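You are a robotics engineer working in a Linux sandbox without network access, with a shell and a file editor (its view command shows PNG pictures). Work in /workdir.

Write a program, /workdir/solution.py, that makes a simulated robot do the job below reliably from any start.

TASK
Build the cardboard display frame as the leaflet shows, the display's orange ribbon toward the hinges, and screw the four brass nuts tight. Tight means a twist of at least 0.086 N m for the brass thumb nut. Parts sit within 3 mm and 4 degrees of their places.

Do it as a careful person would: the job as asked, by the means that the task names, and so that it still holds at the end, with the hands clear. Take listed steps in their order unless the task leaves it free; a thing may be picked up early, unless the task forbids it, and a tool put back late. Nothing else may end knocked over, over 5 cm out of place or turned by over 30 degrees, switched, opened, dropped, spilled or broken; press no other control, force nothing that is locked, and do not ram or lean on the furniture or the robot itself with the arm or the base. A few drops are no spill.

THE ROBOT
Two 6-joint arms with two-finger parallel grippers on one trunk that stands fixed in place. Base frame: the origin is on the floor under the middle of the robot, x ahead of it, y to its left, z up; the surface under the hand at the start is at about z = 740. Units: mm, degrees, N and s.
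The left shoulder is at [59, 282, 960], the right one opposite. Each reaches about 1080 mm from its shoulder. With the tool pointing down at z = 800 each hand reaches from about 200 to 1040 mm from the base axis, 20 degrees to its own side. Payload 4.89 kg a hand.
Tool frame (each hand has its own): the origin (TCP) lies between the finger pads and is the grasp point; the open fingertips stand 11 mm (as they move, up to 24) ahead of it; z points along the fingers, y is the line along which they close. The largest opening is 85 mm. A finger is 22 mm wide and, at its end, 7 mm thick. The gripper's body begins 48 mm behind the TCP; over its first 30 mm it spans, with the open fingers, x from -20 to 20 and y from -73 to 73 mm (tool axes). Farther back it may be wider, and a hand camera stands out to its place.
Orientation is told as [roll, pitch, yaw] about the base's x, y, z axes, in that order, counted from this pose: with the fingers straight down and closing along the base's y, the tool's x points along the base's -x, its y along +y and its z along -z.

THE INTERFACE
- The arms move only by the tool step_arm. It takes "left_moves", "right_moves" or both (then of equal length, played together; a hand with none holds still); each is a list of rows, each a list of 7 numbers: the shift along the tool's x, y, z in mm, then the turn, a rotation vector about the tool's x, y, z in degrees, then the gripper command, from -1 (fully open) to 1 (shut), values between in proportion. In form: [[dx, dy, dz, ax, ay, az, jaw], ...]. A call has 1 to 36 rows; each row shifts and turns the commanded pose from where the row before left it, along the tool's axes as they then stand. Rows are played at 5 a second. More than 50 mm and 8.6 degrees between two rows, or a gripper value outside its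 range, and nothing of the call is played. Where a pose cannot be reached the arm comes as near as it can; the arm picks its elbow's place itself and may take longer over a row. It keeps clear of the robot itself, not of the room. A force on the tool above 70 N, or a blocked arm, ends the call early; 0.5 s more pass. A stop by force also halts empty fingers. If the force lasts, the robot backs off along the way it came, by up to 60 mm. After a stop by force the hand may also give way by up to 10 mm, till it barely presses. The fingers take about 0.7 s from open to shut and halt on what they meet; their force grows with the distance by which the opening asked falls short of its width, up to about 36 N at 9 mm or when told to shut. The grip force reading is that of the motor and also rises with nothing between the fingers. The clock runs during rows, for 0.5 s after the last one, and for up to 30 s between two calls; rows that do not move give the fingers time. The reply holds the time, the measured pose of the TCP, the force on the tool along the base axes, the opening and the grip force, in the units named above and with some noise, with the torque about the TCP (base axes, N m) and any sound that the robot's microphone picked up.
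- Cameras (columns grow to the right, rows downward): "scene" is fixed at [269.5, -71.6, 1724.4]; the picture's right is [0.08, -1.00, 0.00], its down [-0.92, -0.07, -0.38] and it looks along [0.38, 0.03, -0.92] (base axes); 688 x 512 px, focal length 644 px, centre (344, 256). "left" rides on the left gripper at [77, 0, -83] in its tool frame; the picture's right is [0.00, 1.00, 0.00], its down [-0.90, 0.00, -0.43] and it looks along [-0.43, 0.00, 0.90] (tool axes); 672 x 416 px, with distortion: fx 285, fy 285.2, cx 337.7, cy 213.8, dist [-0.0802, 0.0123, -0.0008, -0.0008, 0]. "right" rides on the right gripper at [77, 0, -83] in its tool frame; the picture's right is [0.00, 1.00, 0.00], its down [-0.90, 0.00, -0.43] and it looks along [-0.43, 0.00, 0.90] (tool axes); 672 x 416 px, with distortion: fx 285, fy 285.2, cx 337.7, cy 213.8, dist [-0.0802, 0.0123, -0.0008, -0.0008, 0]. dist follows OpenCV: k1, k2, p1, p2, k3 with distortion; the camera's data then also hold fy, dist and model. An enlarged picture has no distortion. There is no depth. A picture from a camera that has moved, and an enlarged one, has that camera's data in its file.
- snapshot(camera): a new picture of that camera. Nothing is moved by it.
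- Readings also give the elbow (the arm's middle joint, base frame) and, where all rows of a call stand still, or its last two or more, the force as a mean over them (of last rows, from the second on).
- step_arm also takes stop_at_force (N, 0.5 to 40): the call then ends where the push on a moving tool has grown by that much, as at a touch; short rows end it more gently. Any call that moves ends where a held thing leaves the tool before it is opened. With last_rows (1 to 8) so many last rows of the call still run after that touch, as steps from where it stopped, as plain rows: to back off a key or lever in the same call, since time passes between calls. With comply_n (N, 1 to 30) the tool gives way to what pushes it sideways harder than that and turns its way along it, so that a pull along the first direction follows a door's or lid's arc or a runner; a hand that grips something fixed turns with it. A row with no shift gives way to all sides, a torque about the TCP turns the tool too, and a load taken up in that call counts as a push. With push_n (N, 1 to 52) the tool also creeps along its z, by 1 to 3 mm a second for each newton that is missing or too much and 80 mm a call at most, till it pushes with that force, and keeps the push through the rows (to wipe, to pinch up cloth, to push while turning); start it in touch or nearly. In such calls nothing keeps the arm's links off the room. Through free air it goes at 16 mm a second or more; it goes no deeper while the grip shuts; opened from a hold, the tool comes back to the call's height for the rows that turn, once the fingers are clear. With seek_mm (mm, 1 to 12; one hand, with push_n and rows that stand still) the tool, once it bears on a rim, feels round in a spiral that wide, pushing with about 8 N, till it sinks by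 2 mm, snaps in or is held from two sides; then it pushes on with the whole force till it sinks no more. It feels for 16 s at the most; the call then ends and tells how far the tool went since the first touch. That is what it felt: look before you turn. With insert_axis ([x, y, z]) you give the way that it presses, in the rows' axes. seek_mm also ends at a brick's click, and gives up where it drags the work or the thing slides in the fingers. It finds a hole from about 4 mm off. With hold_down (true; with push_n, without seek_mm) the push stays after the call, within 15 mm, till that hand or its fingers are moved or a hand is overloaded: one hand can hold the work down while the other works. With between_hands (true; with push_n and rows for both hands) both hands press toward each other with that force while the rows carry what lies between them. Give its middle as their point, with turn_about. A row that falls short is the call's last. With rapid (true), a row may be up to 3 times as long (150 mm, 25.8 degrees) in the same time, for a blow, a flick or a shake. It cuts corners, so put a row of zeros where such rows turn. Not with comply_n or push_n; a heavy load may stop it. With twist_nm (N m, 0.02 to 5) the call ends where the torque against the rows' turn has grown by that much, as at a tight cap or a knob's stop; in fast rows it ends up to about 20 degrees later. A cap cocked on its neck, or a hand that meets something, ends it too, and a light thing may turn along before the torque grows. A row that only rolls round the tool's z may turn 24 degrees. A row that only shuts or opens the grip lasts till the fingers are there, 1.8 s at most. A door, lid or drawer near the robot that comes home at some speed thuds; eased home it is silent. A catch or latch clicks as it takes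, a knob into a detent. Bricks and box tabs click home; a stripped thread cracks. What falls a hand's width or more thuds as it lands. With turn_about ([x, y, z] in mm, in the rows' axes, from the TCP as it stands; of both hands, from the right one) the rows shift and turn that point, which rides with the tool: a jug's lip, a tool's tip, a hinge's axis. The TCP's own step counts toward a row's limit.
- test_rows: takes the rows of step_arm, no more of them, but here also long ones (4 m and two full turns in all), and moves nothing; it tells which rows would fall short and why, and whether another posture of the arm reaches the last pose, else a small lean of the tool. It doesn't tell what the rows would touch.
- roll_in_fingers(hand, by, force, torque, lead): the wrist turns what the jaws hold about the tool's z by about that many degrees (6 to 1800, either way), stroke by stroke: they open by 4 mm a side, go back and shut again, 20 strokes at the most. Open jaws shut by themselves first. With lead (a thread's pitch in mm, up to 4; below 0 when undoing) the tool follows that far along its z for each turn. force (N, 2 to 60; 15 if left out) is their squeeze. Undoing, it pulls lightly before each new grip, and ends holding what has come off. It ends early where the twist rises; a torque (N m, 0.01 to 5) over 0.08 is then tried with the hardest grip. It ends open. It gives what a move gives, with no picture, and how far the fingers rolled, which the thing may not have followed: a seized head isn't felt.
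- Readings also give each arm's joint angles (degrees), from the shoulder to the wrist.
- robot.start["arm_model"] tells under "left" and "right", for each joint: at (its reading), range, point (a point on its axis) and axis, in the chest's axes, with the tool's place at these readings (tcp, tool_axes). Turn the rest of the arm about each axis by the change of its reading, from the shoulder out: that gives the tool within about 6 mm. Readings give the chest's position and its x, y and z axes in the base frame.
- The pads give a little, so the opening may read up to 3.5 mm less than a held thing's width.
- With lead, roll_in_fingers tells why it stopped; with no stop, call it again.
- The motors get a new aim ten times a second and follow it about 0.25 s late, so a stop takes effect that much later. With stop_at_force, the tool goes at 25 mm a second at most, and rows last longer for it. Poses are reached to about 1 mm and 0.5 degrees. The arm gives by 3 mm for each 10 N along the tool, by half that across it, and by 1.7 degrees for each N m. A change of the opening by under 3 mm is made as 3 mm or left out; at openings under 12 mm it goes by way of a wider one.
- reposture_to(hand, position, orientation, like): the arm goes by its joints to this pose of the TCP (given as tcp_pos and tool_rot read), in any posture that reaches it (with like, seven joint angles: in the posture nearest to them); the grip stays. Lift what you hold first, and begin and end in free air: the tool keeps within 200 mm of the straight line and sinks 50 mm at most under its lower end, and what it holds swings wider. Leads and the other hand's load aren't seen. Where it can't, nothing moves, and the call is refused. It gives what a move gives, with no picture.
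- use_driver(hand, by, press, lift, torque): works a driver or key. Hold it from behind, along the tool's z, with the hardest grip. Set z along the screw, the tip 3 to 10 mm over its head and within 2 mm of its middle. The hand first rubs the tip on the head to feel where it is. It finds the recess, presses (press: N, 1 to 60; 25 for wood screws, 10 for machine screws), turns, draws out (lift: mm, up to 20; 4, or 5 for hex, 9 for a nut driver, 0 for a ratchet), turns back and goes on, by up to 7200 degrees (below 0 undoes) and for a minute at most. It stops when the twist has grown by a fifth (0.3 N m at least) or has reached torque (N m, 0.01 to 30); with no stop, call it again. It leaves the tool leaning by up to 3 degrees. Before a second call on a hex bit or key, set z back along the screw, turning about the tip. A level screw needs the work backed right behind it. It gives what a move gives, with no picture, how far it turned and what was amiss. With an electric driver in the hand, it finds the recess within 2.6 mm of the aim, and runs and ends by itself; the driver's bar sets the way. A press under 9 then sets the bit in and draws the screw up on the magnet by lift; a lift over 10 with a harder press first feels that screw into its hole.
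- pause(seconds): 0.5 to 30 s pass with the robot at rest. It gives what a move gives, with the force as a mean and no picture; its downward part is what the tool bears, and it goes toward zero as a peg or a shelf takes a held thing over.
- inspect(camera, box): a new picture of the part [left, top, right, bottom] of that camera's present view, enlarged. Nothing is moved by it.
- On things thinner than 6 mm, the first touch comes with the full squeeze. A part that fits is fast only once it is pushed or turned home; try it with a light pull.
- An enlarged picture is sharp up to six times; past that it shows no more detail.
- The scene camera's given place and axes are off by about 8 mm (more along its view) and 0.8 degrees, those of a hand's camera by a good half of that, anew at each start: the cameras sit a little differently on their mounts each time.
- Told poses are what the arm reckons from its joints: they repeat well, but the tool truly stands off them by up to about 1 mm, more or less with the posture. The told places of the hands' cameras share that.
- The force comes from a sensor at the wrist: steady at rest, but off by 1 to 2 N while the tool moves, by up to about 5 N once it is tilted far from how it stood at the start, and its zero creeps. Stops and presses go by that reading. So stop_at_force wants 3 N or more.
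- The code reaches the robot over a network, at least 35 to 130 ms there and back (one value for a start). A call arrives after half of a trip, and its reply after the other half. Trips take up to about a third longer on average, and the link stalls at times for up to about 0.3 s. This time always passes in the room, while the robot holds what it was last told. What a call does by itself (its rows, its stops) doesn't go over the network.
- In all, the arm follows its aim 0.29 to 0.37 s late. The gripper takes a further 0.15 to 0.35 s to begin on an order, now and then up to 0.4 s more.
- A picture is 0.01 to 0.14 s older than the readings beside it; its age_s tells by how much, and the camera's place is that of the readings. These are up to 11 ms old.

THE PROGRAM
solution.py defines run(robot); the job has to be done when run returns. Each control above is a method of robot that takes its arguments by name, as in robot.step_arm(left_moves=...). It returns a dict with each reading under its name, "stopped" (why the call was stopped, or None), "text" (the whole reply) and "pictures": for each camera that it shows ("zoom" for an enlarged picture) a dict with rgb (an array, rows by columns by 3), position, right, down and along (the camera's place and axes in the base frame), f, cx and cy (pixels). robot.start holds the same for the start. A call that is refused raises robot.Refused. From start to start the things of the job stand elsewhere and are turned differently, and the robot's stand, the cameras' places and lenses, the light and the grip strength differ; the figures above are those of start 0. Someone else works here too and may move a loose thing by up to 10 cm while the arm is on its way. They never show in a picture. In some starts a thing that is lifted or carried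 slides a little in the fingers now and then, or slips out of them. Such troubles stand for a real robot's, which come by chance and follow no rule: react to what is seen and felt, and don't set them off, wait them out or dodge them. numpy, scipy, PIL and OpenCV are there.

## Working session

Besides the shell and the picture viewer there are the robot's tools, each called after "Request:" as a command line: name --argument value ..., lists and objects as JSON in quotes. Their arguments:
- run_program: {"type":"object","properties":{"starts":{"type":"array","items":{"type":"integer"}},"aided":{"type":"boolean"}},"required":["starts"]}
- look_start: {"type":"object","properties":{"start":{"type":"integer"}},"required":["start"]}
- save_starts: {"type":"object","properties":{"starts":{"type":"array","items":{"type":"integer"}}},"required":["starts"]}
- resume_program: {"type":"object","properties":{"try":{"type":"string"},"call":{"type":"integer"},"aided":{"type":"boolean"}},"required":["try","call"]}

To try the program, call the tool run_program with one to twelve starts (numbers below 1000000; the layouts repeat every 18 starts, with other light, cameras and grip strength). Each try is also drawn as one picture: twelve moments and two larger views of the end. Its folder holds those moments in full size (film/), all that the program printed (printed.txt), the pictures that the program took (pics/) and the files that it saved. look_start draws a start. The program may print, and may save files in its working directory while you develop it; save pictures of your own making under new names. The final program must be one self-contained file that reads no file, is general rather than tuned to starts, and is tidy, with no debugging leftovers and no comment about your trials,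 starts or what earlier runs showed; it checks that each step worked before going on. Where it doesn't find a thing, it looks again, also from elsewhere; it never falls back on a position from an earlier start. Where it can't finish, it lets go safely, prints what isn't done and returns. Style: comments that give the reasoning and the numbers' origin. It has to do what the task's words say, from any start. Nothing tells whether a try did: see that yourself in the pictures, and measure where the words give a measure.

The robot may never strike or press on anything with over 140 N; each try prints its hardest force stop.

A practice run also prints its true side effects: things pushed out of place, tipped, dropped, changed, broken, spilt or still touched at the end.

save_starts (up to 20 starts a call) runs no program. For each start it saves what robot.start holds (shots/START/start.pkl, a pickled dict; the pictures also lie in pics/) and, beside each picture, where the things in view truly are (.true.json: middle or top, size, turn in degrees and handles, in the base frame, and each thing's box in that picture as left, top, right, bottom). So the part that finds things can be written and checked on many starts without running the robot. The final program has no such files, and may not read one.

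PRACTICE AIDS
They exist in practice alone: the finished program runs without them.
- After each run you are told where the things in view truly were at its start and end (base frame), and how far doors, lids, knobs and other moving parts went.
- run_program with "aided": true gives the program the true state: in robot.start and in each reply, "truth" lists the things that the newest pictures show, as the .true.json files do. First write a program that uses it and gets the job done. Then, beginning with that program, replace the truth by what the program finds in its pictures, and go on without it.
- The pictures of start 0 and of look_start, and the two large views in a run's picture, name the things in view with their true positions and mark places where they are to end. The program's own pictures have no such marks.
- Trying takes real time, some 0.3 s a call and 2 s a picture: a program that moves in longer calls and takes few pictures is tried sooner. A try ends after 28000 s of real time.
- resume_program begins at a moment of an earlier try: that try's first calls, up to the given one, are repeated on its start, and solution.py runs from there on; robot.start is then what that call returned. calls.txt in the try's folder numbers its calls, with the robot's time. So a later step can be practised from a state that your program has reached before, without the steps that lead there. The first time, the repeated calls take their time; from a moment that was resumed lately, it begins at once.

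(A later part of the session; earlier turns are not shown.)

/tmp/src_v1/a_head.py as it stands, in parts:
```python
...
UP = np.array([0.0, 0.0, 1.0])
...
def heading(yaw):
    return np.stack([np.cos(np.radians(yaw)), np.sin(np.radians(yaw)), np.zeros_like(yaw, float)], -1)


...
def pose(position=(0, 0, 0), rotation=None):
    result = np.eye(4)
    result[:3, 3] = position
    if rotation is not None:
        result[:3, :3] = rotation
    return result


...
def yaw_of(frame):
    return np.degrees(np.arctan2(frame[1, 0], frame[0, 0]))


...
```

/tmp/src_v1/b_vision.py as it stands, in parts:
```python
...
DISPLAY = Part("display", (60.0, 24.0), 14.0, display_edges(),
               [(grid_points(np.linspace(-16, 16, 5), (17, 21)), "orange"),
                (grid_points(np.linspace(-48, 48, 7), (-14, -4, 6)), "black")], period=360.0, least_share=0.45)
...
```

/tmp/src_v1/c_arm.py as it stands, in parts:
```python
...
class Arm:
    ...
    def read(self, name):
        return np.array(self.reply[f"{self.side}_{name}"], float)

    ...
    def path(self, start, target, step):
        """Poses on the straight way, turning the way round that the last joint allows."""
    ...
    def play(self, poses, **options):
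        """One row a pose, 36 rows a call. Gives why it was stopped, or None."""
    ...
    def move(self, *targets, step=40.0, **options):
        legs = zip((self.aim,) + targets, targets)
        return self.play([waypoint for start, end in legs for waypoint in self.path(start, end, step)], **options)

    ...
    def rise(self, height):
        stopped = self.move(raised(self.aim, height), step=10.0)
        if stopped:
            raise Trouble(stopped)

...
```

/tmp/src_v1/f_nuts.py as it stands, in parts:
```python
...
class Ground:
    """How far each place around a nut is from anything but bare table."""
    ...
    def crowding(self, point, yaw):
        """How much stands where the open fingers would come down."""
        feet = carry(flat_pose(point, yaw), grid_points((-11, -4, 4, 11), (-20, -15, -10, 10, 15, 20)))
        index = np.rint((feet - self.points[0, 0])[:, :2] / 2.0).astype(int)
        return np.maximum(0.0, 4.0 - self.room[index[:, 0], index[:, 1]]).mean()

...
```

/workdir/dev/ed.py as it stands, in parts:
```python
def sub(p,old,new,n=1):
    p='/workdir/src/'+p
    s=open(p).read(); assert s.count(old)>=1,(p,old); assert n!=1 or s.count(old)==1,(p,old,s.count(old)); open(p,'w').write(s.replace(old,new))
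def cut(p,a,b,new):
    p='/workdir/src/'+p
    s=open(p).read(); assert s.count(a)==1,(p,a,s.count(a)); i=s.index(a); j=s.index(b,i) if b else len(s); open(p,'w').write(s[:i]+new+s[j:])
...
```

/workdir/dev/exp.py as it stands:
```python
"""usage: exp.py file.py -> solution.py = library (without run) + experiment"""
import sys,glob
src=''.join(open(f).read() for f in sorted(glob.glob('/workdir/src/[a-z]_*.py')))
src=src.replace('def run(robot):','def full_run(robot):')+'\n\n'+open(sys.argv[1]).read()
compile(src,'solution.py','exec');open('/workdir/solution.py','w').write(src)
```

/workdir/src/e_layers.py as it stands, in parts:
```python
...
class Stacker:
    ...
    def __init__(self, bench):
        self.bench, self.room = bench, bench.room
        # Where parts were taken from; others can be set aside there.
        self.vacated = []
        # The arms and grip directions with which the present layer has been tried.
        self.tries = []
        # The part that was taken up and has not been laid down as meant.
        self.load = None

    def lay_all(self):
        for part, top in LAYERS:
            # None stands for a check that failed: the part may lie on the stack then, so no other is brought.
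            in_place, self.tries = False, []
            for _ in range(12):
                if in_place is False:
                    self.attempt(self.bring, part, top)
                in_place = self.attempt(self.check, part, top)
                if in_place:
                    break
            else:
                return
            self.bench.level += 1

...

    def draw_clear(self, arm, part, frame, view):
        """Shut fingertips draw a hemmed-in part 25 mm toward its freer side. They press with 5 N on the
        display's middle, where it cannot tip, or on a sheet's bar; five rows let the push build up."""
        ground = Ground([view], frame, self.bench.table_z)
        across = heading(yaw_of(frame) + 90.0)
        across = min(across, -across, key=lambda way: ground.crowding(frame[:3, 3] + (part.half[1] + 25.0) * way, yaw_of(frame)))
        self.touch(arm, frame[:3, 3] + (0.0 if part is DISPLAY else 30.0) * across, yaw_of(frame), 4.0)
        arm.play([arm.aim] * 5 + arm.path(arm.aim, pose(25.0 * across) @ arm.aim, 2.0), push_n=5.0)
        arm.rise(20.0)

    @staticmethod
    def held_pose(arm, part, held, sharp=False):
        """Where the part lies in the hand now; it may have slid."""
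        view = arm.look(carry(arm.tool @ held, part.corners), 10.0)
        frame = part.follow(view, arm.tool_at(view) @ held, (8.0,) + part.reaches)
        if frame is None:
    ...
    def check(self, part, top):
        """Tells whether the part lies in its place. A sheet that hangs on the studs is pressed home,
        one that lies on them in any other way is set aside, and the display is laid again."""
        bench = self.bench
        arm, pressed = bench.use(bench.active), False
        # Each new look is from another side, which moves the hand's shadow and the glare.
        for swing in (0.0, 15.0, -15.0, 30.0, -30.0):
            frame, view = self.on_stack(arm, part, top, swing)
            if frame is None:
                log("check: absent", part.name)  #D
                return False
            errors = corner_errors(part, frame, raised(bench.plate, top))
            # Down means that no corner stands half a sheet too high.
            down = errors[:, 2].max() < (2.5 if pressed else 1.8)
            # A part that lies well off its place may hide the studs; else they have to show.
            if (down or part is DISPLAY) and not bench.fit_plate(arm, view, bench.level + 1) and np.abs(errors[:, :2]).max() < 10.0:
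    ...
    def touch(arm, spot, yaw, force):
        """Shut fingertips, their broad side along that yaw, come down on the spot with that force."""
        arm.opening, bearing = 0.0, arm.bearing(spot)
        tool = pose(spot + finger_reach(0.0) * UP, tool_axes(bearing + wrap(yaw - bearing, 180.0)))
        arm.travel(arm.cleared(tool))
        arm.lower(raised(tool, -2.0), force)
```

View /workdir/view/t18.png

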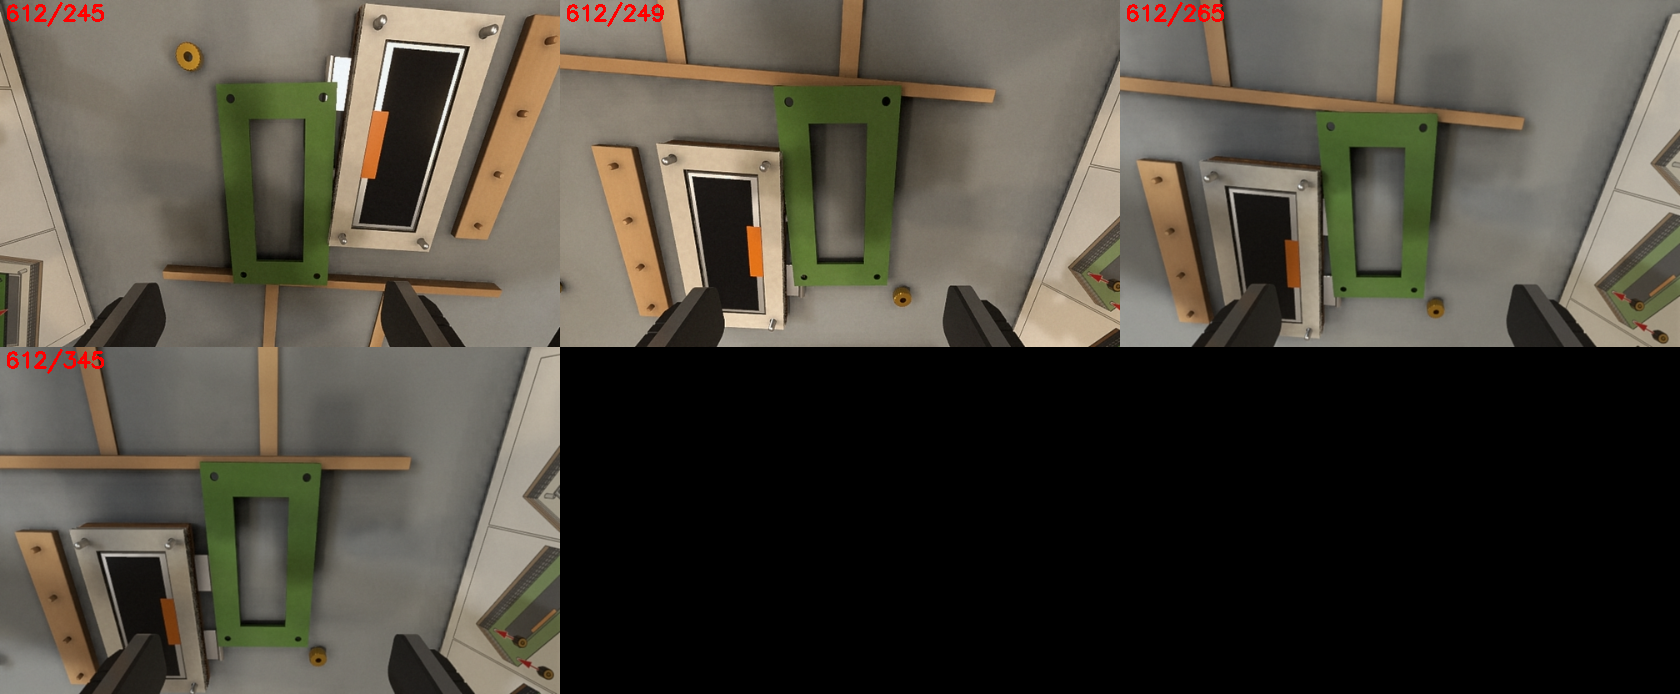

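```bash
cd /workdir; sed -n 330,535p src/b_vision.py; cat dev/ed.py; sed -n 195,245p src/c_arm.py
```

```text
        """The part's pose near the guess and the share of its edges, which is 0 if it is not there.
        Glare can bleach a face, so the more edges agree, the less is asked of the colours."""
        views = [view for view in views if view.shows(carry(guess, self.rows[:, 0])).any()]
        frame, share = fit(views, self, guess, reaches, conditions)
        return frame, share * (share > self.least_share and share + 0.4 * self.face_share(views, frame) > 0.84)

    def follow(self, view, frame, reaches=None):
        """The new pose of a part that was just seen there, or None. Its long edges alone, which
        also fit a part that has slid lengthwise, make up a third of all."""
        frame, share = fit([view], self, frame, reaches)
        log("      follow share %.2f" % share)  #D
        return frame if share > 0.45 else None

    def search(self, views, plan, count=6):
        """All such parts in the plan, the clearest first."""
        found = []
        for frame, share in sorted((self.confirm(views, guess) for guess in self.matches(plan, count)), key=lambda result: -result[1]):
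            if share and all(level_gap(frame, other) > 30.0 for other in found):
                found.append(frame)
        return found

    def sight(self, view, guess, radius):
        """Yields the parts of this kind that one view shows near the guess, level or aslant.
        The heights span table to rest; the slants are those of a sheet with one side on the studs."""
        for height in (0.0, 14.0, -12.0):
            plan = Plan([view], guess[:3, 3] + height * UP, radius + 85.0, 1.5)
            for match, slant in itertools.product(self.matches(plan, 3), ((0, 0), (0, 10), (0, -10), (16, 0), (-16, 0))):
                frame, share = self.confirm([view], match @ nudge([0, 0, 0, *slant, 0]), (8.0, 6.0) + self.reaches)
                if share and level_gap(frame, guess) < radius:
                    yield frame


def sheet(name, colour, window):
    """A sheet 154 by 78 by 3.6 mm, with holes of 5.5 mm and a window of this half size. The long
    outer edges carry a 1 mm strip of flutes, so they serve the rough fit alone."""
    outline = rectangle_edges(77.0, 40.0, True)
    ends = outline[:, 1, 0] != 0
    holes = np.concatenate([circle_edges(hole, 2.75, 16, False) for hole in HOLES])
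    bars = np.concatenate([grid_points(np.linspace(-55, 55, 8), (-32, 32)), grid_points((-69, 69), (-16, 0, 16))])
    return Part(name, (77.0, 39.0), 3.6,
                [(outline[ends], colour, (0, 9)), (outline[~ends], colour, (3, 9)),
                 (rectangle_edges(*window, False), colour, (0, 9)), (holes, colour, (0, 2))], [(bars, colour)])


def display_edges():
    """The screen's outline, and the ribbon's, which lies on the +y side and hides the screen's edge there."""
    screen = rectangle_edges(57.0, 20.0, True, centre=(0.0, -1.0), spacing=2.0)
    screen = screen[(screen[:, 0, 1] < 0) | (np.abs(screen[:, 0, 0]) > 25.0)]
    ribbon = rectangle_edges(22.1, 5.2, True, centre=(0.0, 18.9), spacing=2.0)
    # Glare turns the black screen to any grey.
    return [(screen, "grey", (0, 9)), (ribbon, "brown", (0, 4))]


SPACER = sheet("brown spacer", "brown", (50.0, 18.0))
FRAME = sheet("white frame", "white", (61.2, 25.2))
BEZEL = sheet("green bezel", "green", (55.0, 19.5))
PLATE = Part("back plate", (77.0, 40.0), 6.0, [(rectangle_edges(77.0, 40.0, True, spacing=2.0), "brown", (0, 9))],
             [(grid_points(np.linspace(-42, 42, 6), np.linspace(-14, 14, 5)), "brown")])
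# The layers have half a mm of play, so the outline of the whole stack is that much rougher.
STACK = Part("stack", (77.0, 39.5), None, [(rectangle_edges(77.0, 39.5, True, spacing=2.0), "any", (0, 9))], [],
             least_share=0.45, roughness=0.5)
DISPLAY = Part("display", (60.0, 24.0), 14.0, display_edges(),
               [(grid_points(np.linspace(-16, 16, 5), (17, 21)), "orange"),
                (grid_points(np.linspace(-48, 48, 7), (-14, -4, 6)), "black")], period=360.0, least_share=0.45)


class Studs:
    """The round tips of studs, 5 mm across, in the plate's frame."""

    reaches = (2.2, 1.5, 1.0, 0.6, 0.4)
    roughness = 0.08
    caution = Part.caution
    # An empty hole's rim and shade pass for up to a third of a tip's edges.
    least_share = 0.45

    def __init__(self, places):
        self.tips = places + STUD_TOP * UP
        self.least_edges = 20 * len(places)

    def edges(self, view, frame, reach):
        eye, rows = carry(inverse(frame), view.eye), []
        for centre in self.tips - 2.5 * UP:
            sight = unit(centre - eye)
            up = unit(UP - sight[2] * sight)
            side = np.cross(sight, up)
            for angle in np.radians(np.linspace(-90, 90, 19)):
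                out = np.cos(angle) * up + np.sin(angle) * side
                rows.append([centre + 2.5 * out, out, np.cross(sight, out)])
            rows += [[centre - depth * UP + 2.5 * out, out, up] for depth in (0.8, 1.6, 2.4) for out in (-side, side)]
        return first_steps(Sections(view, np.array(rows), frame, reach), "any")


class Assembly:
    """Shapes, each with its height over the plate, that are fitted as one."""

    reaches = (2.2, 1.5, 1.0, 0.6)
    roughness, caution = 0.12, Part.caution
    least_edges = 120

    def __init__(self, members):
        self.members = members

    def edges(self, view, frame, reach):
        found = []
        for shape, height in self.members:
            edges = shape.edges(view, frame @ pose(height * UP), reach)
            found.append(edges._replace(points=edges.points + height * UP))
        *arrays, possible = zip(*found)
        return Edges(*map(np.concatenate, arrays), sum(possible))


def hinge_contrast(views, plate):
    """How much more edge there is where the hinges belong (two 32 mm leaves on the +y side)
    than beside them, as a ratio."""
    def edge_strength(xs):
        points = carry(plate, grid_points(xs, np.arange(44.0, 56.0, 0.5)) - 3.0 * UP)
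        view = max(views, key=lambda view: view.shows(points).sum())
        across = view.sample(view.log, view.project(points)).reshape(len(xs), -1, 3)
        return np.median(np.abs(np.diff(across, axis=1)).sum((1, 2)))

    leaves = min(edge_strength(sign * np.arange(23.0, 50.0, 2.0)) for sign in (-1, 1))
    return leaves / (edge_strength(np.arange(-14.0, 15.0, 2.0)) + 0.3)


# ---------------------------------------------------------------- the nuts

NUT_RADIUS = 8.0
NUT_PITCH = 0.8
NUT_TOP, NUT_BOTTOM = 4.5, -7.5


class Nut:
    """A knurl 16 mm across and 9 mm high on a collar 10.6 mm across and 3 mm high. Its frame lies
    in the knurl's middle, z away from the collar."""

    name = "nut"
    reaches = (2.5, 1.5, 1.0, 0.7)
    roughness = 0.25
    caution = np.array([0, 0, 0, 0.002, 0.002, 10.0])
    least_edges = 50
    # Radius of the side, radius of the chamfered rims, lower and upper end.
    bodies = ((7.95, 7.6, -4.4, 4.4), (5.3, 5.2, NUT_BOTTOM, -4.5))

    @staticmethod
    def contour(eye, side, rim, low, high):
        """Of a cylinder: its rims where just one of face and side is in view, and two side lines."""
        rows = []
        for z, face_seen in ((low, eye[2] < low), (high, eye[2] > high)):
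            circle = circle_edges(z * UP, rim, 48, True)
            rows += list(circle[(-circle[:, 1] @ eye > rim) != face_seen])
        distance = np.hypot(eye[0], eye[1])
        if distance > 2 * side:
            for out in heading(np.degrees(np.arctan2(eye[1], eye[0]) + np.array([-1, 1]) * np.arccos(side / distance))):
                rows += [[side * out + z * UP, -out, UP] for z in np.arange(low + 1.2, high - 1.0, 1.5)]
        return np.array(rows)

    def edges(self, view, frame, reach):
        eye = carry(inverse(frame), view.eye)
        contours = [self.contour(eye, *body) for body in self.bodies]
        pixels = [view.project(carry(frame, rows[:, 0])).astype(np.float32) for rows in contours]
        hulls = [cv2.convexHull(at) for at in pixels]
        rows = np.concatenate([rows[[cv2.pointPolygonTest(hull, point.tolist(), False) < 0 for point in at]]
                               for rows, at, hull in zip(contours, pixels, hulls[::-1])])
        outer = len(rows)
        if abs(unit(eye)[2]) > 0.3:
            # On the collar's side the bore begins 0.7 mm down, under a countersink.
            bore = circle_edges(UP * (NUT_TOP if eye[2] > 0 else NUT_BOTTOM + 0.7), 2.85, 32, False)
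            rows = np.concatenate([rows, bore])
        sections = Sections(view, rows, frame, reach)
        cues = sections.profiles(view.nut_cues)
        fall = -np.gradient(np.concatenate([cues[:outer, :, 0], cues[outer:, :, 1]]), axis=1) * sections.usable
        return sections.edges(fall.max(1) > 0.012, fall.argmax(1), fall)

    @staticmethod
    def spots(plan):
        """Places that may be nuts. First come bright rings around a darker bore, which show even where
        glare bleaches a whole top; then brass patches of that size, their highlights filled in, with
        no brass around them."""
        top, bore = (plan.ring_mean(plan.rgb.mean(-1), *radii) for radii in ((4.0, 6.5), (0.0, 2.0)))
        ring = plan.roundness(7.7) * (bore < 0.8 * top) * (top > 150.0)
        yellow = ndimage.grey_closing(yellowness(plan.rgb), int(5.0 / plan.cell))
        brass = np.clip((yellow - 0.75) / 0.25, 0.0, 1.0)
        patch = ndimage.gaussian_filter(plan.ring_mean(brass, 0.0, 7.5) - 2.0 * plan.ring_mean(brass, 13.0, 17.0), 2.0 / plan.cell)
        return [plan.points[index] for index in plan.peaks(np.maximum(patch, ring + (ring > 0.55)), 0.45)]

    def find_pose(self, views, middle):
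        """Tries each way a nut can lie: upright, upside down, on its side, on collar and knurl.
        The middle of a brass patch may be 4 mm from the knurl's, hence the long first reaches."""
        rests = [(0, 0), (180, 0)] + list(itertools.product((49, 90), range(0, 360, 20)))
        fits = []
        for tilt, azimuth in rests:
            fits.append(fit(views, self, pose(middle, turn(tilt * heading(azimuth))), (5.0, 4.0, 3.5) + self.reaches))
            if len(fits) >= 2 and max(share for _, share in fits) > 0.85:
                break
        return max(fits, key=lambda result: result[1])


NUT = Nut()


def crossing(eyes, points):
    """The point nearest to the rays from the eyes through the points, and how far they miss it."""
    across = [np.eye(3) - np.outer(ray, ray) for ray in unit(np.array(points) - eyes)]
    point = np.linalg.solve(sum(across) + 1e-6 * np.eye(3), sum(a @ eye for a, eye in zip(across, eyes)) + 1e-6 * np.array(points[0]))
    return point, max(np.linalg.norm(a @ (point - eye)) for a, eye in zip(across, eyes))

def sub(p,old,new,n=1):
    p='/workdir/src/'+p
    s=open(p).read(); assert s.count(old)>=1,(p,old); assert n!=1 or s.count(old)==1,(p,old,s.count(old)); open(p,'w').write(s.replace(old,new))
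def cut(p,a,b,new):
    p='/workdir/src/'+p
    s=open(p).read(); assert s.count(a)==1,(p,a,s.count(a)); i=s.index(a); j=s.index(b,i) if b else len(s); open(p,'w').write(s[:i]+new+s[j:])
A,B,C,D,E,F='a_head.py b_vision.py c_arm.py d_bench.py e_layers.py f_nuts.py'.split()

    def look_at_ends(self, frame, margin=14.0):
        """A sharp picture of each end of a part or of the plate."""
        return [self.look(carry(frame, end), margin) for end in (HOLES[:2], HOLES[2:])]

    def sharpen(self, part, frame):
        """A picture of a whole part tells its height to 2 mm; those of its ends tell it to 0.5."""
        return fit(self.look_at_ends(frame), part, frame, (1.5, 1.0, 0.7))[0]

    def calibration_poses(self, frame):
        """Views of a sheet from two heights, three sides and two slants, which together tell the
        camera's place on the hand apart from the sheet's place on the table."""
        middle, bearing = frame[:3, 3], self.bearing(frame[:3, 3])
        poses = []
        for swing, height, lean, roll, aside in ((0, 150, 0, 0, 0), (-120, 150, 0, 0, 70), (-120, 50, 0, 0, 0), (0, 50, 0, 0, 0),
                                                 (120, 50, 0, 0, 0), (120, 150, 0, 0, -70), (30, 100, 25, 0, 0), (0, 100, 0, 22, 0)):
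            axes = tool_axes(bearing + swing, lean, roll)
            poses.append(pose(middle - height * axes[:, 2] + aside * axes[:, 1], axes))
        return poses

    def calibrate(self, part, frame, poses):
        """The camera's told place is off by several mm; the holes have a quarter of one to spare."""
        self.correction = np.eye(4)
        views, found = [], []
        for tool in poses:
            self.travel(tool)
            view = self.look(carry(frame, part.corners), 18.0 if views else 45.0)
            seen = next(part.sight(view, frame, 45.0), None)
            if seen is None:
                raise Trouble(f"the {part.name} is no longer where it was seen")
            seen = seen @ flat_pose((0, 0, 0), 180.0 * (seen[:3, 0] @ frame[:3, 0] < 0))
            frame = frame if views else pose([*seen[:2, 3], frame[2, 3]], seen[:3, :3])
            views.append(view)
            found.append(part.edges(view, seen, 1.2))
        correction = np.eye(4)

        def misfit(x):
            return np.concatenate([edge_misfit(view, frame @ nudge(x[6:]), edges, view.told @ correction @ nudge(x[:6]))
                                   for view, edges in zip(views, found)]), np.zeros(0)

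        for softness in (3.0, 0.5, 0.15):
            x = solve(misfit, softness, np.zeros(12))
            correction, frame = correction @ nudge(x[:6]), frame @ nudge(x[6:])
            for view in views:
                view.camera = view.told @ correction
            found = [part.edges(view, frame, 1.2) for view in views]
        # Each view has to agree, to a third of a mm, at a good part of its edges.
        misfits = [np.abs(edge_misfit(view, frame, edges)) for view, edges in zip(views, found)]
        log("calibrated", self.side, part.name, len(views), correction[:3, 3].round(2), rotvec_of(correction[:3, :3]).round(2), fmt(frame), [(len(m), round(float(np.median(m)), 2)) for m in misfits])  #D
        if any((each < 0.35).sum() < 0.5 * part.least_edges for each in misfits):
            raise Trouble(f"the views of the {part.name} disagree")
```

```bash
cd /workdir; cat > /tmp/e1.py <<'EOF'
exec(open('/workdir/dev/ed.py').read())
cut(E,'    def draw_clear(self','    @staticmethod\n    def held_pose','''    def draw_clear(self, arm, part, frame, view):
        """Shut fingertips draw a hemmed-in part about 25 mm toward its freer side. They go into a sheet's
        window, whose edge is 13 mm away, or press on the display's middle, where it cannot tip."""
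        ground, yaw = Ground([view], frame, self.bench.table_z), yaw_of(frame)
        across = min(heading(yaw + np.array([-90.0, 90.0])), key=lambda way: ground.crowding(frame[:3, 3] + (part.half[1] + 25.0) * way, yaw))
        if part is DISPLAY:
            self.touch(arm, frame[:3, 3], yaw, 4.0)
            # Five rows let the push build up.
            arm.play([arm.aim] * 5 + arm.path(arm.aim, pose(25.0 * across) @ arm.aim, 2.0), push_n=5.0)
        else:
            self.touch(arm, frame[:3, 3] - part.thickness * UP, yaw, 4.0)
            arm.move(pose(38.0 * across) @ arm.aim, step=3.0, stop_at_force=10.0)
        arm.rise(20.0)

''')
sub(E,'''        # The part that was taken up and has not been laid down as meant.
        self.load = None
''','''        # The part that was taken up and has not been laid down as meant.
        self.load = None
        # Each new look at a layer is from another side, which moves the hand's shadow and the glare.
        self.swings = None
''')
sub(E,'''            in_place, self.tries = False, []
''','''            in_place, self.tries = False, []
            self.swings = itertools.cycle((0.0, 15.0, -15.0, 30.0, -30.0))
''')
sub(E,'''        # Each new look is from another side, which moves the hand's shadow and the glare.
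        for swing in (0.0, 15.0, -15.0, 30.0, -30.0):
''','''        for swing in itertools.islice(self.swings, 5):
''')
EOF
python /tmp/e1.py; python dev/exp.py dev/x_drop.py; python dev/names.py | grep -v "unused local"; grep -n "draw_clear\|no free place" runs/057_start614/log.txt runs/057_start629/log.txt | head
```

```text
unused globals {'full_run', 'run'}
max line 142
runs/057_start614/log.txt:31:163/37 PRINT Noticed: the fingers found no free place on the brown spacer.
runs/057_start614/log.txt:156:615/176 PRINT Noticed: the fingers found no free place on the display.
runs/057_start614/log.txt:251:913/255 PRINT Noticed: the fingers found no free place on the white frame.
runs/057_start629/log.txt:74:311/75 PRINT Noticed: the fingers found no free place on the brown spacer.
```

Request:
run_program --starts '[612,613,614,629]'

```text
start 612: the program ran to its end; ended at 1802 s after 1188 calls; force stops 0; side effects: none; picture: runs/058_start612/film.png
truly, at the start (base frame, mm): oak back plate middle [609.0, 59.0, 756.0], turned -46.0 degrees; brown spacer sheet middle [417.0, 120.0, 754.0], turned -44.0 degrees; brown spacer sheet middle [837.0, 38.0, 754.0], turned -41.0 degrees; white frame sheet middle [767.0, -47.0, 754.0], turned -42.0 degrees; white frame sheet middle [495.0, 198.0, 754.0], turned -44.0 degrees; green bezel sheet middle [651.0, 231.0, 751.0], turned -35.0 degrees; display panel middle [627.0, -181.0, 747.0], turned 171.0 degrees; brass thumb nut middle [540.0, 353.0, 746.0], turned 153.0 degrees; brass thumb nut middle [526.0, -104.0, 746.0], turned 105.0 degrees; brass thumb nut middle [669.0, -103.0, 746.0], turned -126.0 degrees; brass thumb nut middle [737.0, 123.0, 746.0], turned -85.0 degrees; frame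 leaflet middle [865.0, 291.0, 873.0], turned -44.0 degrees; sheet rest middle [495.0, 198.0, 746.0], turned -45.0 degrees; peg strip middle [552.0, -7.0, 747.0], turned -45.0 degrees; sheet rest middle [802.0, -5.0, 746.0], turned -40.0 degrees
truly, at the end (base frame, mm): oak back plate middle [606.0, 57.0, 756.0], turned -43.0 degrees; brown spacer sheet middle [600.0, 51.0, 749.0], turned -43.0 degrees; brown spacer sheet middle [601.0, 51.0, 752.0], turned -43.0 degrees; white frame sheet middle [600.0, 51.0, 759.0], turned -43.0 degrees; white frame sheet middle [601.0, 51.0, 756.0], turned -43.0 degrees; green bezel sheet middle [600.0, 52.0, 763.0], turned -43.0 degrees; display panel middle [601.0, 51.0, 754.0], turned -43.0 degrees; brass thumb nut middle [540.0, 353.0, 746.0], turned 153.0 degrees; brass thumb nut middle [526.0, -104.0, 746.0], turned 105.0 degrees; brass thumb nut middle [669.0, -103.0, 746.0], turned -126.0 degrees; brass thumb nut middle [737.0, 123.0, 746.0], turned -85.0 degrees; sheet rest middle [495.0, 198.0, 746.0], turned -45.0 degrees
truly, parts that move: mailer left inner wall turns from 90 (shut) to 0 (open) degrees: 0 at the start, 0 to 0 on the way, 0 at the end; mailer left wall top turns from 90 (shut) to 0 (open) degrees: 0 at the start, 0 to 0 on the way, 0 at the end; mailer left front ear turns from 90 (shut) to 0 (open) degrees: -0 at the start, -0 to -0 on the way, -0 at the end
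The brown spacer lies partly on the plate.
The brown spacer lies partly on the plate.
The white frame lies partly on the plate.
The white frame lies partly on the plate.
The green bezel lies partly on the plate.
The green bezel lies partly on the plate.
The green bezel lies partly on the plate.
The green bezel lies partly on the plate.
The green bezel lies amiss on the stack.
The green bezel lies partly on the plate.
The green bezel lies partly on the plate.
The green bezel lies amiss on the stack.
The green bezel lies partly on the plate.
The green bezel lies partly on the plate.
The green bezel lies partly on the plate.
The green bezel lies amiss on the stack.
The green bezel lies partly on the plate.
The green bezel lies partly on the plate.
The green bezel lies partly on the plate.
The green bezel lies amiss on the stack.
The green bezel lies partly on the plate.
The green bezel lies amiss on the stack.
The green bezel lies amiss on the stack.
The green bezel lies partly on the plate.
The green bezel lies partly on the plate.
level 6

start 613: the program ran to its end; ended at 1362 s after 1037 calls; force stops 0; side effects: none; picture: runs/058_start613/film.png
truly, at the start (base frame, mm): oak back plate middle [665.0, 36.0, 756.0], turned -28.0 degrees; brown spacer sheet middle [453.0, 85.0, 754.0], turned -43.0 degrees; brown spacer sheet middle [781.0, -123.0, 754.0], turned -39.0 degrees; white frame sheet middle [713.0, -210.0, 754.0], turned -40.0 degrees; white frame sheet middle [530.0, 163.0, 754.0], turned -44.0 degrees; green bezel sheet middle [608.0, 240.0, 754.0], turned -45.0 degrees; display panel middle [855.0, 46.0, 747.0], turned 139.0 degrees; brass thumb nut middle [735.0, 103.0, 746.0], turned 146.0 degrees; brass thumb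 nut middle [578.0, -82.0, 746.0], turned 42.0 degrees; brass thumb nut middle [521.0, -76.0, 746.0], turned -151.0 degrees; brass thumb nut middle [726.0, 165.0, 746.0], turned -103.0 degrees; peg strip middle [587.0, -42.0, 747.0], turned -45.0 degrees; sheet rest middle [747.0, -166.0, 746.0], turned -38.0 degrees; sheet rest middle [530.0, 163.0, 746.0], turned -45.0 degrees; frame leaflet middle [885.0, 243.0, 873.0], turned -42.0 degrees; mailer left inner wall middle [874.0, -273.0, 741.0], turned to 0.0 degrees (shut 90.0, open 0.0)
truly, at the end (base frame, mm): oak back plate middle [665.0, 37.0, 756.0], turned -28.0 degrees; brown spacer sheet middle [662.0, 30.0, 749.0], turned -28.0 degrees; brown spacer sheet middle [662.0, 30.0, 752.0], turned -28.0 degrees; white frame sheet middle [780.0, -122.0, 754.0], turned -39.0 degrees; white frame sheet middle [608.0, 240.0, 754.0], turned -45.0 degrees; green bezel sheet middle [454.0, 86.0, 754.0], turned -43.0 degrees; display panel middle [702.0, 89.0, 760.0], turned 11.0 degrees; brass thumb nut middle [735.0, 103.0, 746.0], turned 146.0 degrees; brass thumb nut middle [578.0, -82.0, 746.0], turned 42.0 degrees; brass thumb nut middle [521.0, -76.0, 746.0], turned -151.0 degrees; brass thumb nut middle [726.0, 165.0, 746.0], turned -103.0 degrees; sheet rest middle [530.0, 163.0, 746.0], turned -45.0 degrees
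truly, parts that move: mailer left inner wall turns from 90 (shut) to 0 (open) degrees: 0 at the start, 0 to 0 on the way, 0 at the end; mailer left wall top turns from 90 (shut) to 0 (open) degrees: 0 at the start, 0 to 0 on the way, 0 at the end; mailer left outer wall turns from 90 (shut) to 0 (open) degrees: -0 at the start, -0 to -0 on the way, -0 at the end
The brown spacer lies partly on the plate.
The brown spacer lies partly on the plate.
The display is not to be seen; it may lie under another part.
The display is not to be seen; it may lie under another part.
The display is not to be seen; it may lie under another part.
The display is not to be seen; it may lie under another part.
The display is not to be seen; it may lie under another part.
The display is not to be seen; it may lie under another part.
The display is not to be seen; it may lie under another part.
The display is not to be seen; it may lie under another part.
The display is not to be seen; it may lie under another part.
The display is not to be seen; it may lie under another part.
The display is not to be seen; it may lie under another part.
level 2

start 614: the program ran to its end; ended at 1000 s after 754 calls; force stops 0; side effects: none; picture: runs/058_start614/film.png
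truly, at the start (base frame, mm): oak back plate middle [665.0, -120.0, 756.0], turned -43.0 degrees; brown spacer sheet middle [461.0, -44.0, 754.0], turned -47.0 degrees; brown spacer sheet middle [849.0, -206.0, 754.0], turned -41.0 degrees; white frame sheet middle [778.0, -291.0, 754.0], turned -42.0 degrees; white frame sheet middle [544.0, 28.0, 754.0], turned -48.0 degrees; green bezel sheet middle [627.0, 101.0, 754.0], turned -48.0 degrees; display panel middle [749.0, -6.0, 747.0], turned -19.0 degrees; brass thumb nut middle [634.0, -223.0, 754.0], turned 126.0 degrees; brass thumb nut middle [636.0, -323.0, 746.0], turned -16.0 degrees; brass thumb nut middle [651.0, -287.0, 746.0], turned -31.0 degrees; brass thumb nut middle [491.0, -187.0, 746.0], turned -136.0 degrees; sheet rest middle [544.0, 28.0, 746.0], turned -49.0 degrees; frame leaflet middle [886.0, 104.0, 873.0], turned -47.0 degrees; peg strip middle [575.0, -185.0, 747.0], turned -40.0 degrees; mailer left inner wall middle [874.0, -414.0, 741.0], turned to 0.0 degrees (shut 90.0, open 0.0); mailer left front ear middle [869.0, -532.0, 741.0], turned to -0.0 degrees (shut 90.0, open 0.0)
truly, at the end (base frame, mm): oak back plate middle [665.0, -121.0, 756.0], turned -44.0 degrees; brown spacer sheet middle [660.0, -127.0, 752.0], turned -44.0 degrees; brown spacer sheet middle [660.0, -127.0, 749.0], turned -44.0 degrees; white frame sheet middle [660.0, -127.0, 756.0], turned -44.0 degrees; white frame sheet middle [660.0, -127.0, 759.0], turned -44.0 degrees; green bezel sheet middle [660.0, -127.0, 763.0], turned -44.0 degrees; display panel middle [660.0, -127.0, 754.0], turned -44.0 degrees; brass thumb nut middle [634.0, -223.0, 754.0], turned 126.0 degrees; brass thumb nut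 middle [636.0, -323.0, 746.0], turned -16.0 degrees; brass thumb nut middle [651.0, -287.0, 746.0], turned -31.0 degrees; brass thumb nut middle [491.0, -187.0, 746.0], turned -136.0 degrees; door middle [475.0, 758.0, 999.0], turned to 0.0 degrees (shut 0.0, open 100.0); peg strip middle [575.0, -185.0, 747.0], turned -40.0 degrees
truly, parts that move: mailer left inner wall turns from 90 (shut) to 0 (open) degrees: 0 at the start, 0 to 0 on the way, 0 at the end; mailer left front ear turns from 90 (shut) to 0 (open) degrees: -0 at the start, -0 to -0 on the way, -0 at the end; door turns from 0 (shut) to 100 (open) degrees: 0 at the start, 0 to 0 on the way, 0 at the end; mailer left wall top turns from 90 (shut) to 0 (open) degrees: 0 at the start, 0 to 0 on the way, 0 at the end; mailer left outer wall turns from 90 (shut) to 0 (open) degrees: -0 at the start, -0 to -0 on the way, -0 at the end
The brown spacer lies partly on the plate.
The brown spacer lies partly on the plate.
The brown spacer lies partly on the plate.
The white frame lies partly on the plate.
The white frame lies partly on the plate.
The green bezel lies partly on the plate.
level 6

start 629: the program ran to its end; ended at 1068 s after 802 calls; force stops 0; side effects: none; picture: runs/058_start629/film.png
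truly, at the start (base frame, mm): oak back plate middle [686.0, 42.0, 756.0], turned -44.0 degrees; brown spacer sheet middle [488.0, 120.0, 754.0], turned -44.0 degrees; brown spacer sheet middle [874.0, -31.0, 754.0], turned -44.0 degrees; white frame sheet middle [799.0, -111.0, 754.0], turned -45.0 degrees; white frame sheet middle [566.0, 198.0, 754.0], turned -44.0 degrees; green bezel sheet middle [643.0, 276.0, 754.0], turned -45.0 degrees; display panel middle [751.0, 128.0, 747.0], turned -38.0 degrees; brass thumb nut middle [823.0, 143.0, 746.0], turned -87.0 degrees; brass thumb nut middle [543.0, 10.0, 746.0], turned 136.0 degrees; brass thumb nut middle [576.0, -109.0, 746.0], turned 145.0 degrees; brass thumb nut middle [692.0, -113.0, 746.0], turned -139.0 degrees; sheet rest middle [566.0, 198.0, 746.0], turned -45.0 degrees; peg strip middle [622.0, -7.0, 747.0], turned -45.0 degrees; frame leaflet middle [934.0, 254.0, 873.0], turned -48.0 degrees
truly, at the end (base frame, mm): oak back plate middle [686.0, 42.0, 756.0], turned -44.0 degrees; brown spacer sheet middle [681.0, 37.0, 752.0], turned -44.0 degrees; brown spacer sheet middle [680.0, 37.0, 749.0], turned -44.0 degrees; white frame sheet middle [680.0, 37.0, 759.0], turned -44.0 degrees; white frame sheet middle [681.0, 37.0, 756.0], turned -44.0 degrees; green bezel sheet middle [680.0, 37.0, 763.0], turned -45.0 degrees; display panel middle [680.0, 37.0, 754.0], turned -45.0 degrees; brass thumb nut middle [823.0, 143.0, 746.0], turned -87.0 degrees; brass thumb nut middle [543.0, 10.0, 746.0], turned 136.0 degrees; brass thumb nut middle [576.0, -109.0, 746.0], turned 145.0 degrees; brass thumb nut middle [692.0, -113.0, 746.0], turned -139.0 degrees; sheet rest middle [566.0, 198.0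, 746.0], turned -45.0 degrees
truly, parts that move: mailer left inner wall turns from 90 (shut) to 0 (open) degrees: 0 at the start, 0 to 0 on the way, 0 at the end; mailer left wall top turns from 90 (shut) to 0 (open) degrees: 0 at the start, 0 to 0 on the way, 0 at the end
The brown spacer lies partly on the plate.
The brown spacer lies partly on the plate.
The display lies amiss on the stack.
The white frame lies partly on the plate.
The white frame lies partly on the plate.
The white frame lies amiss on the stack.
The green bezel lies partly on the plate.
The green bezel lies amiss on the stack.
The green bezel lies amiss on the stack.
The green bezel lies amiss on the stack.
The green bezel lies partly on the plate.
The green bezel lies amiss on the stack.
level 6
```

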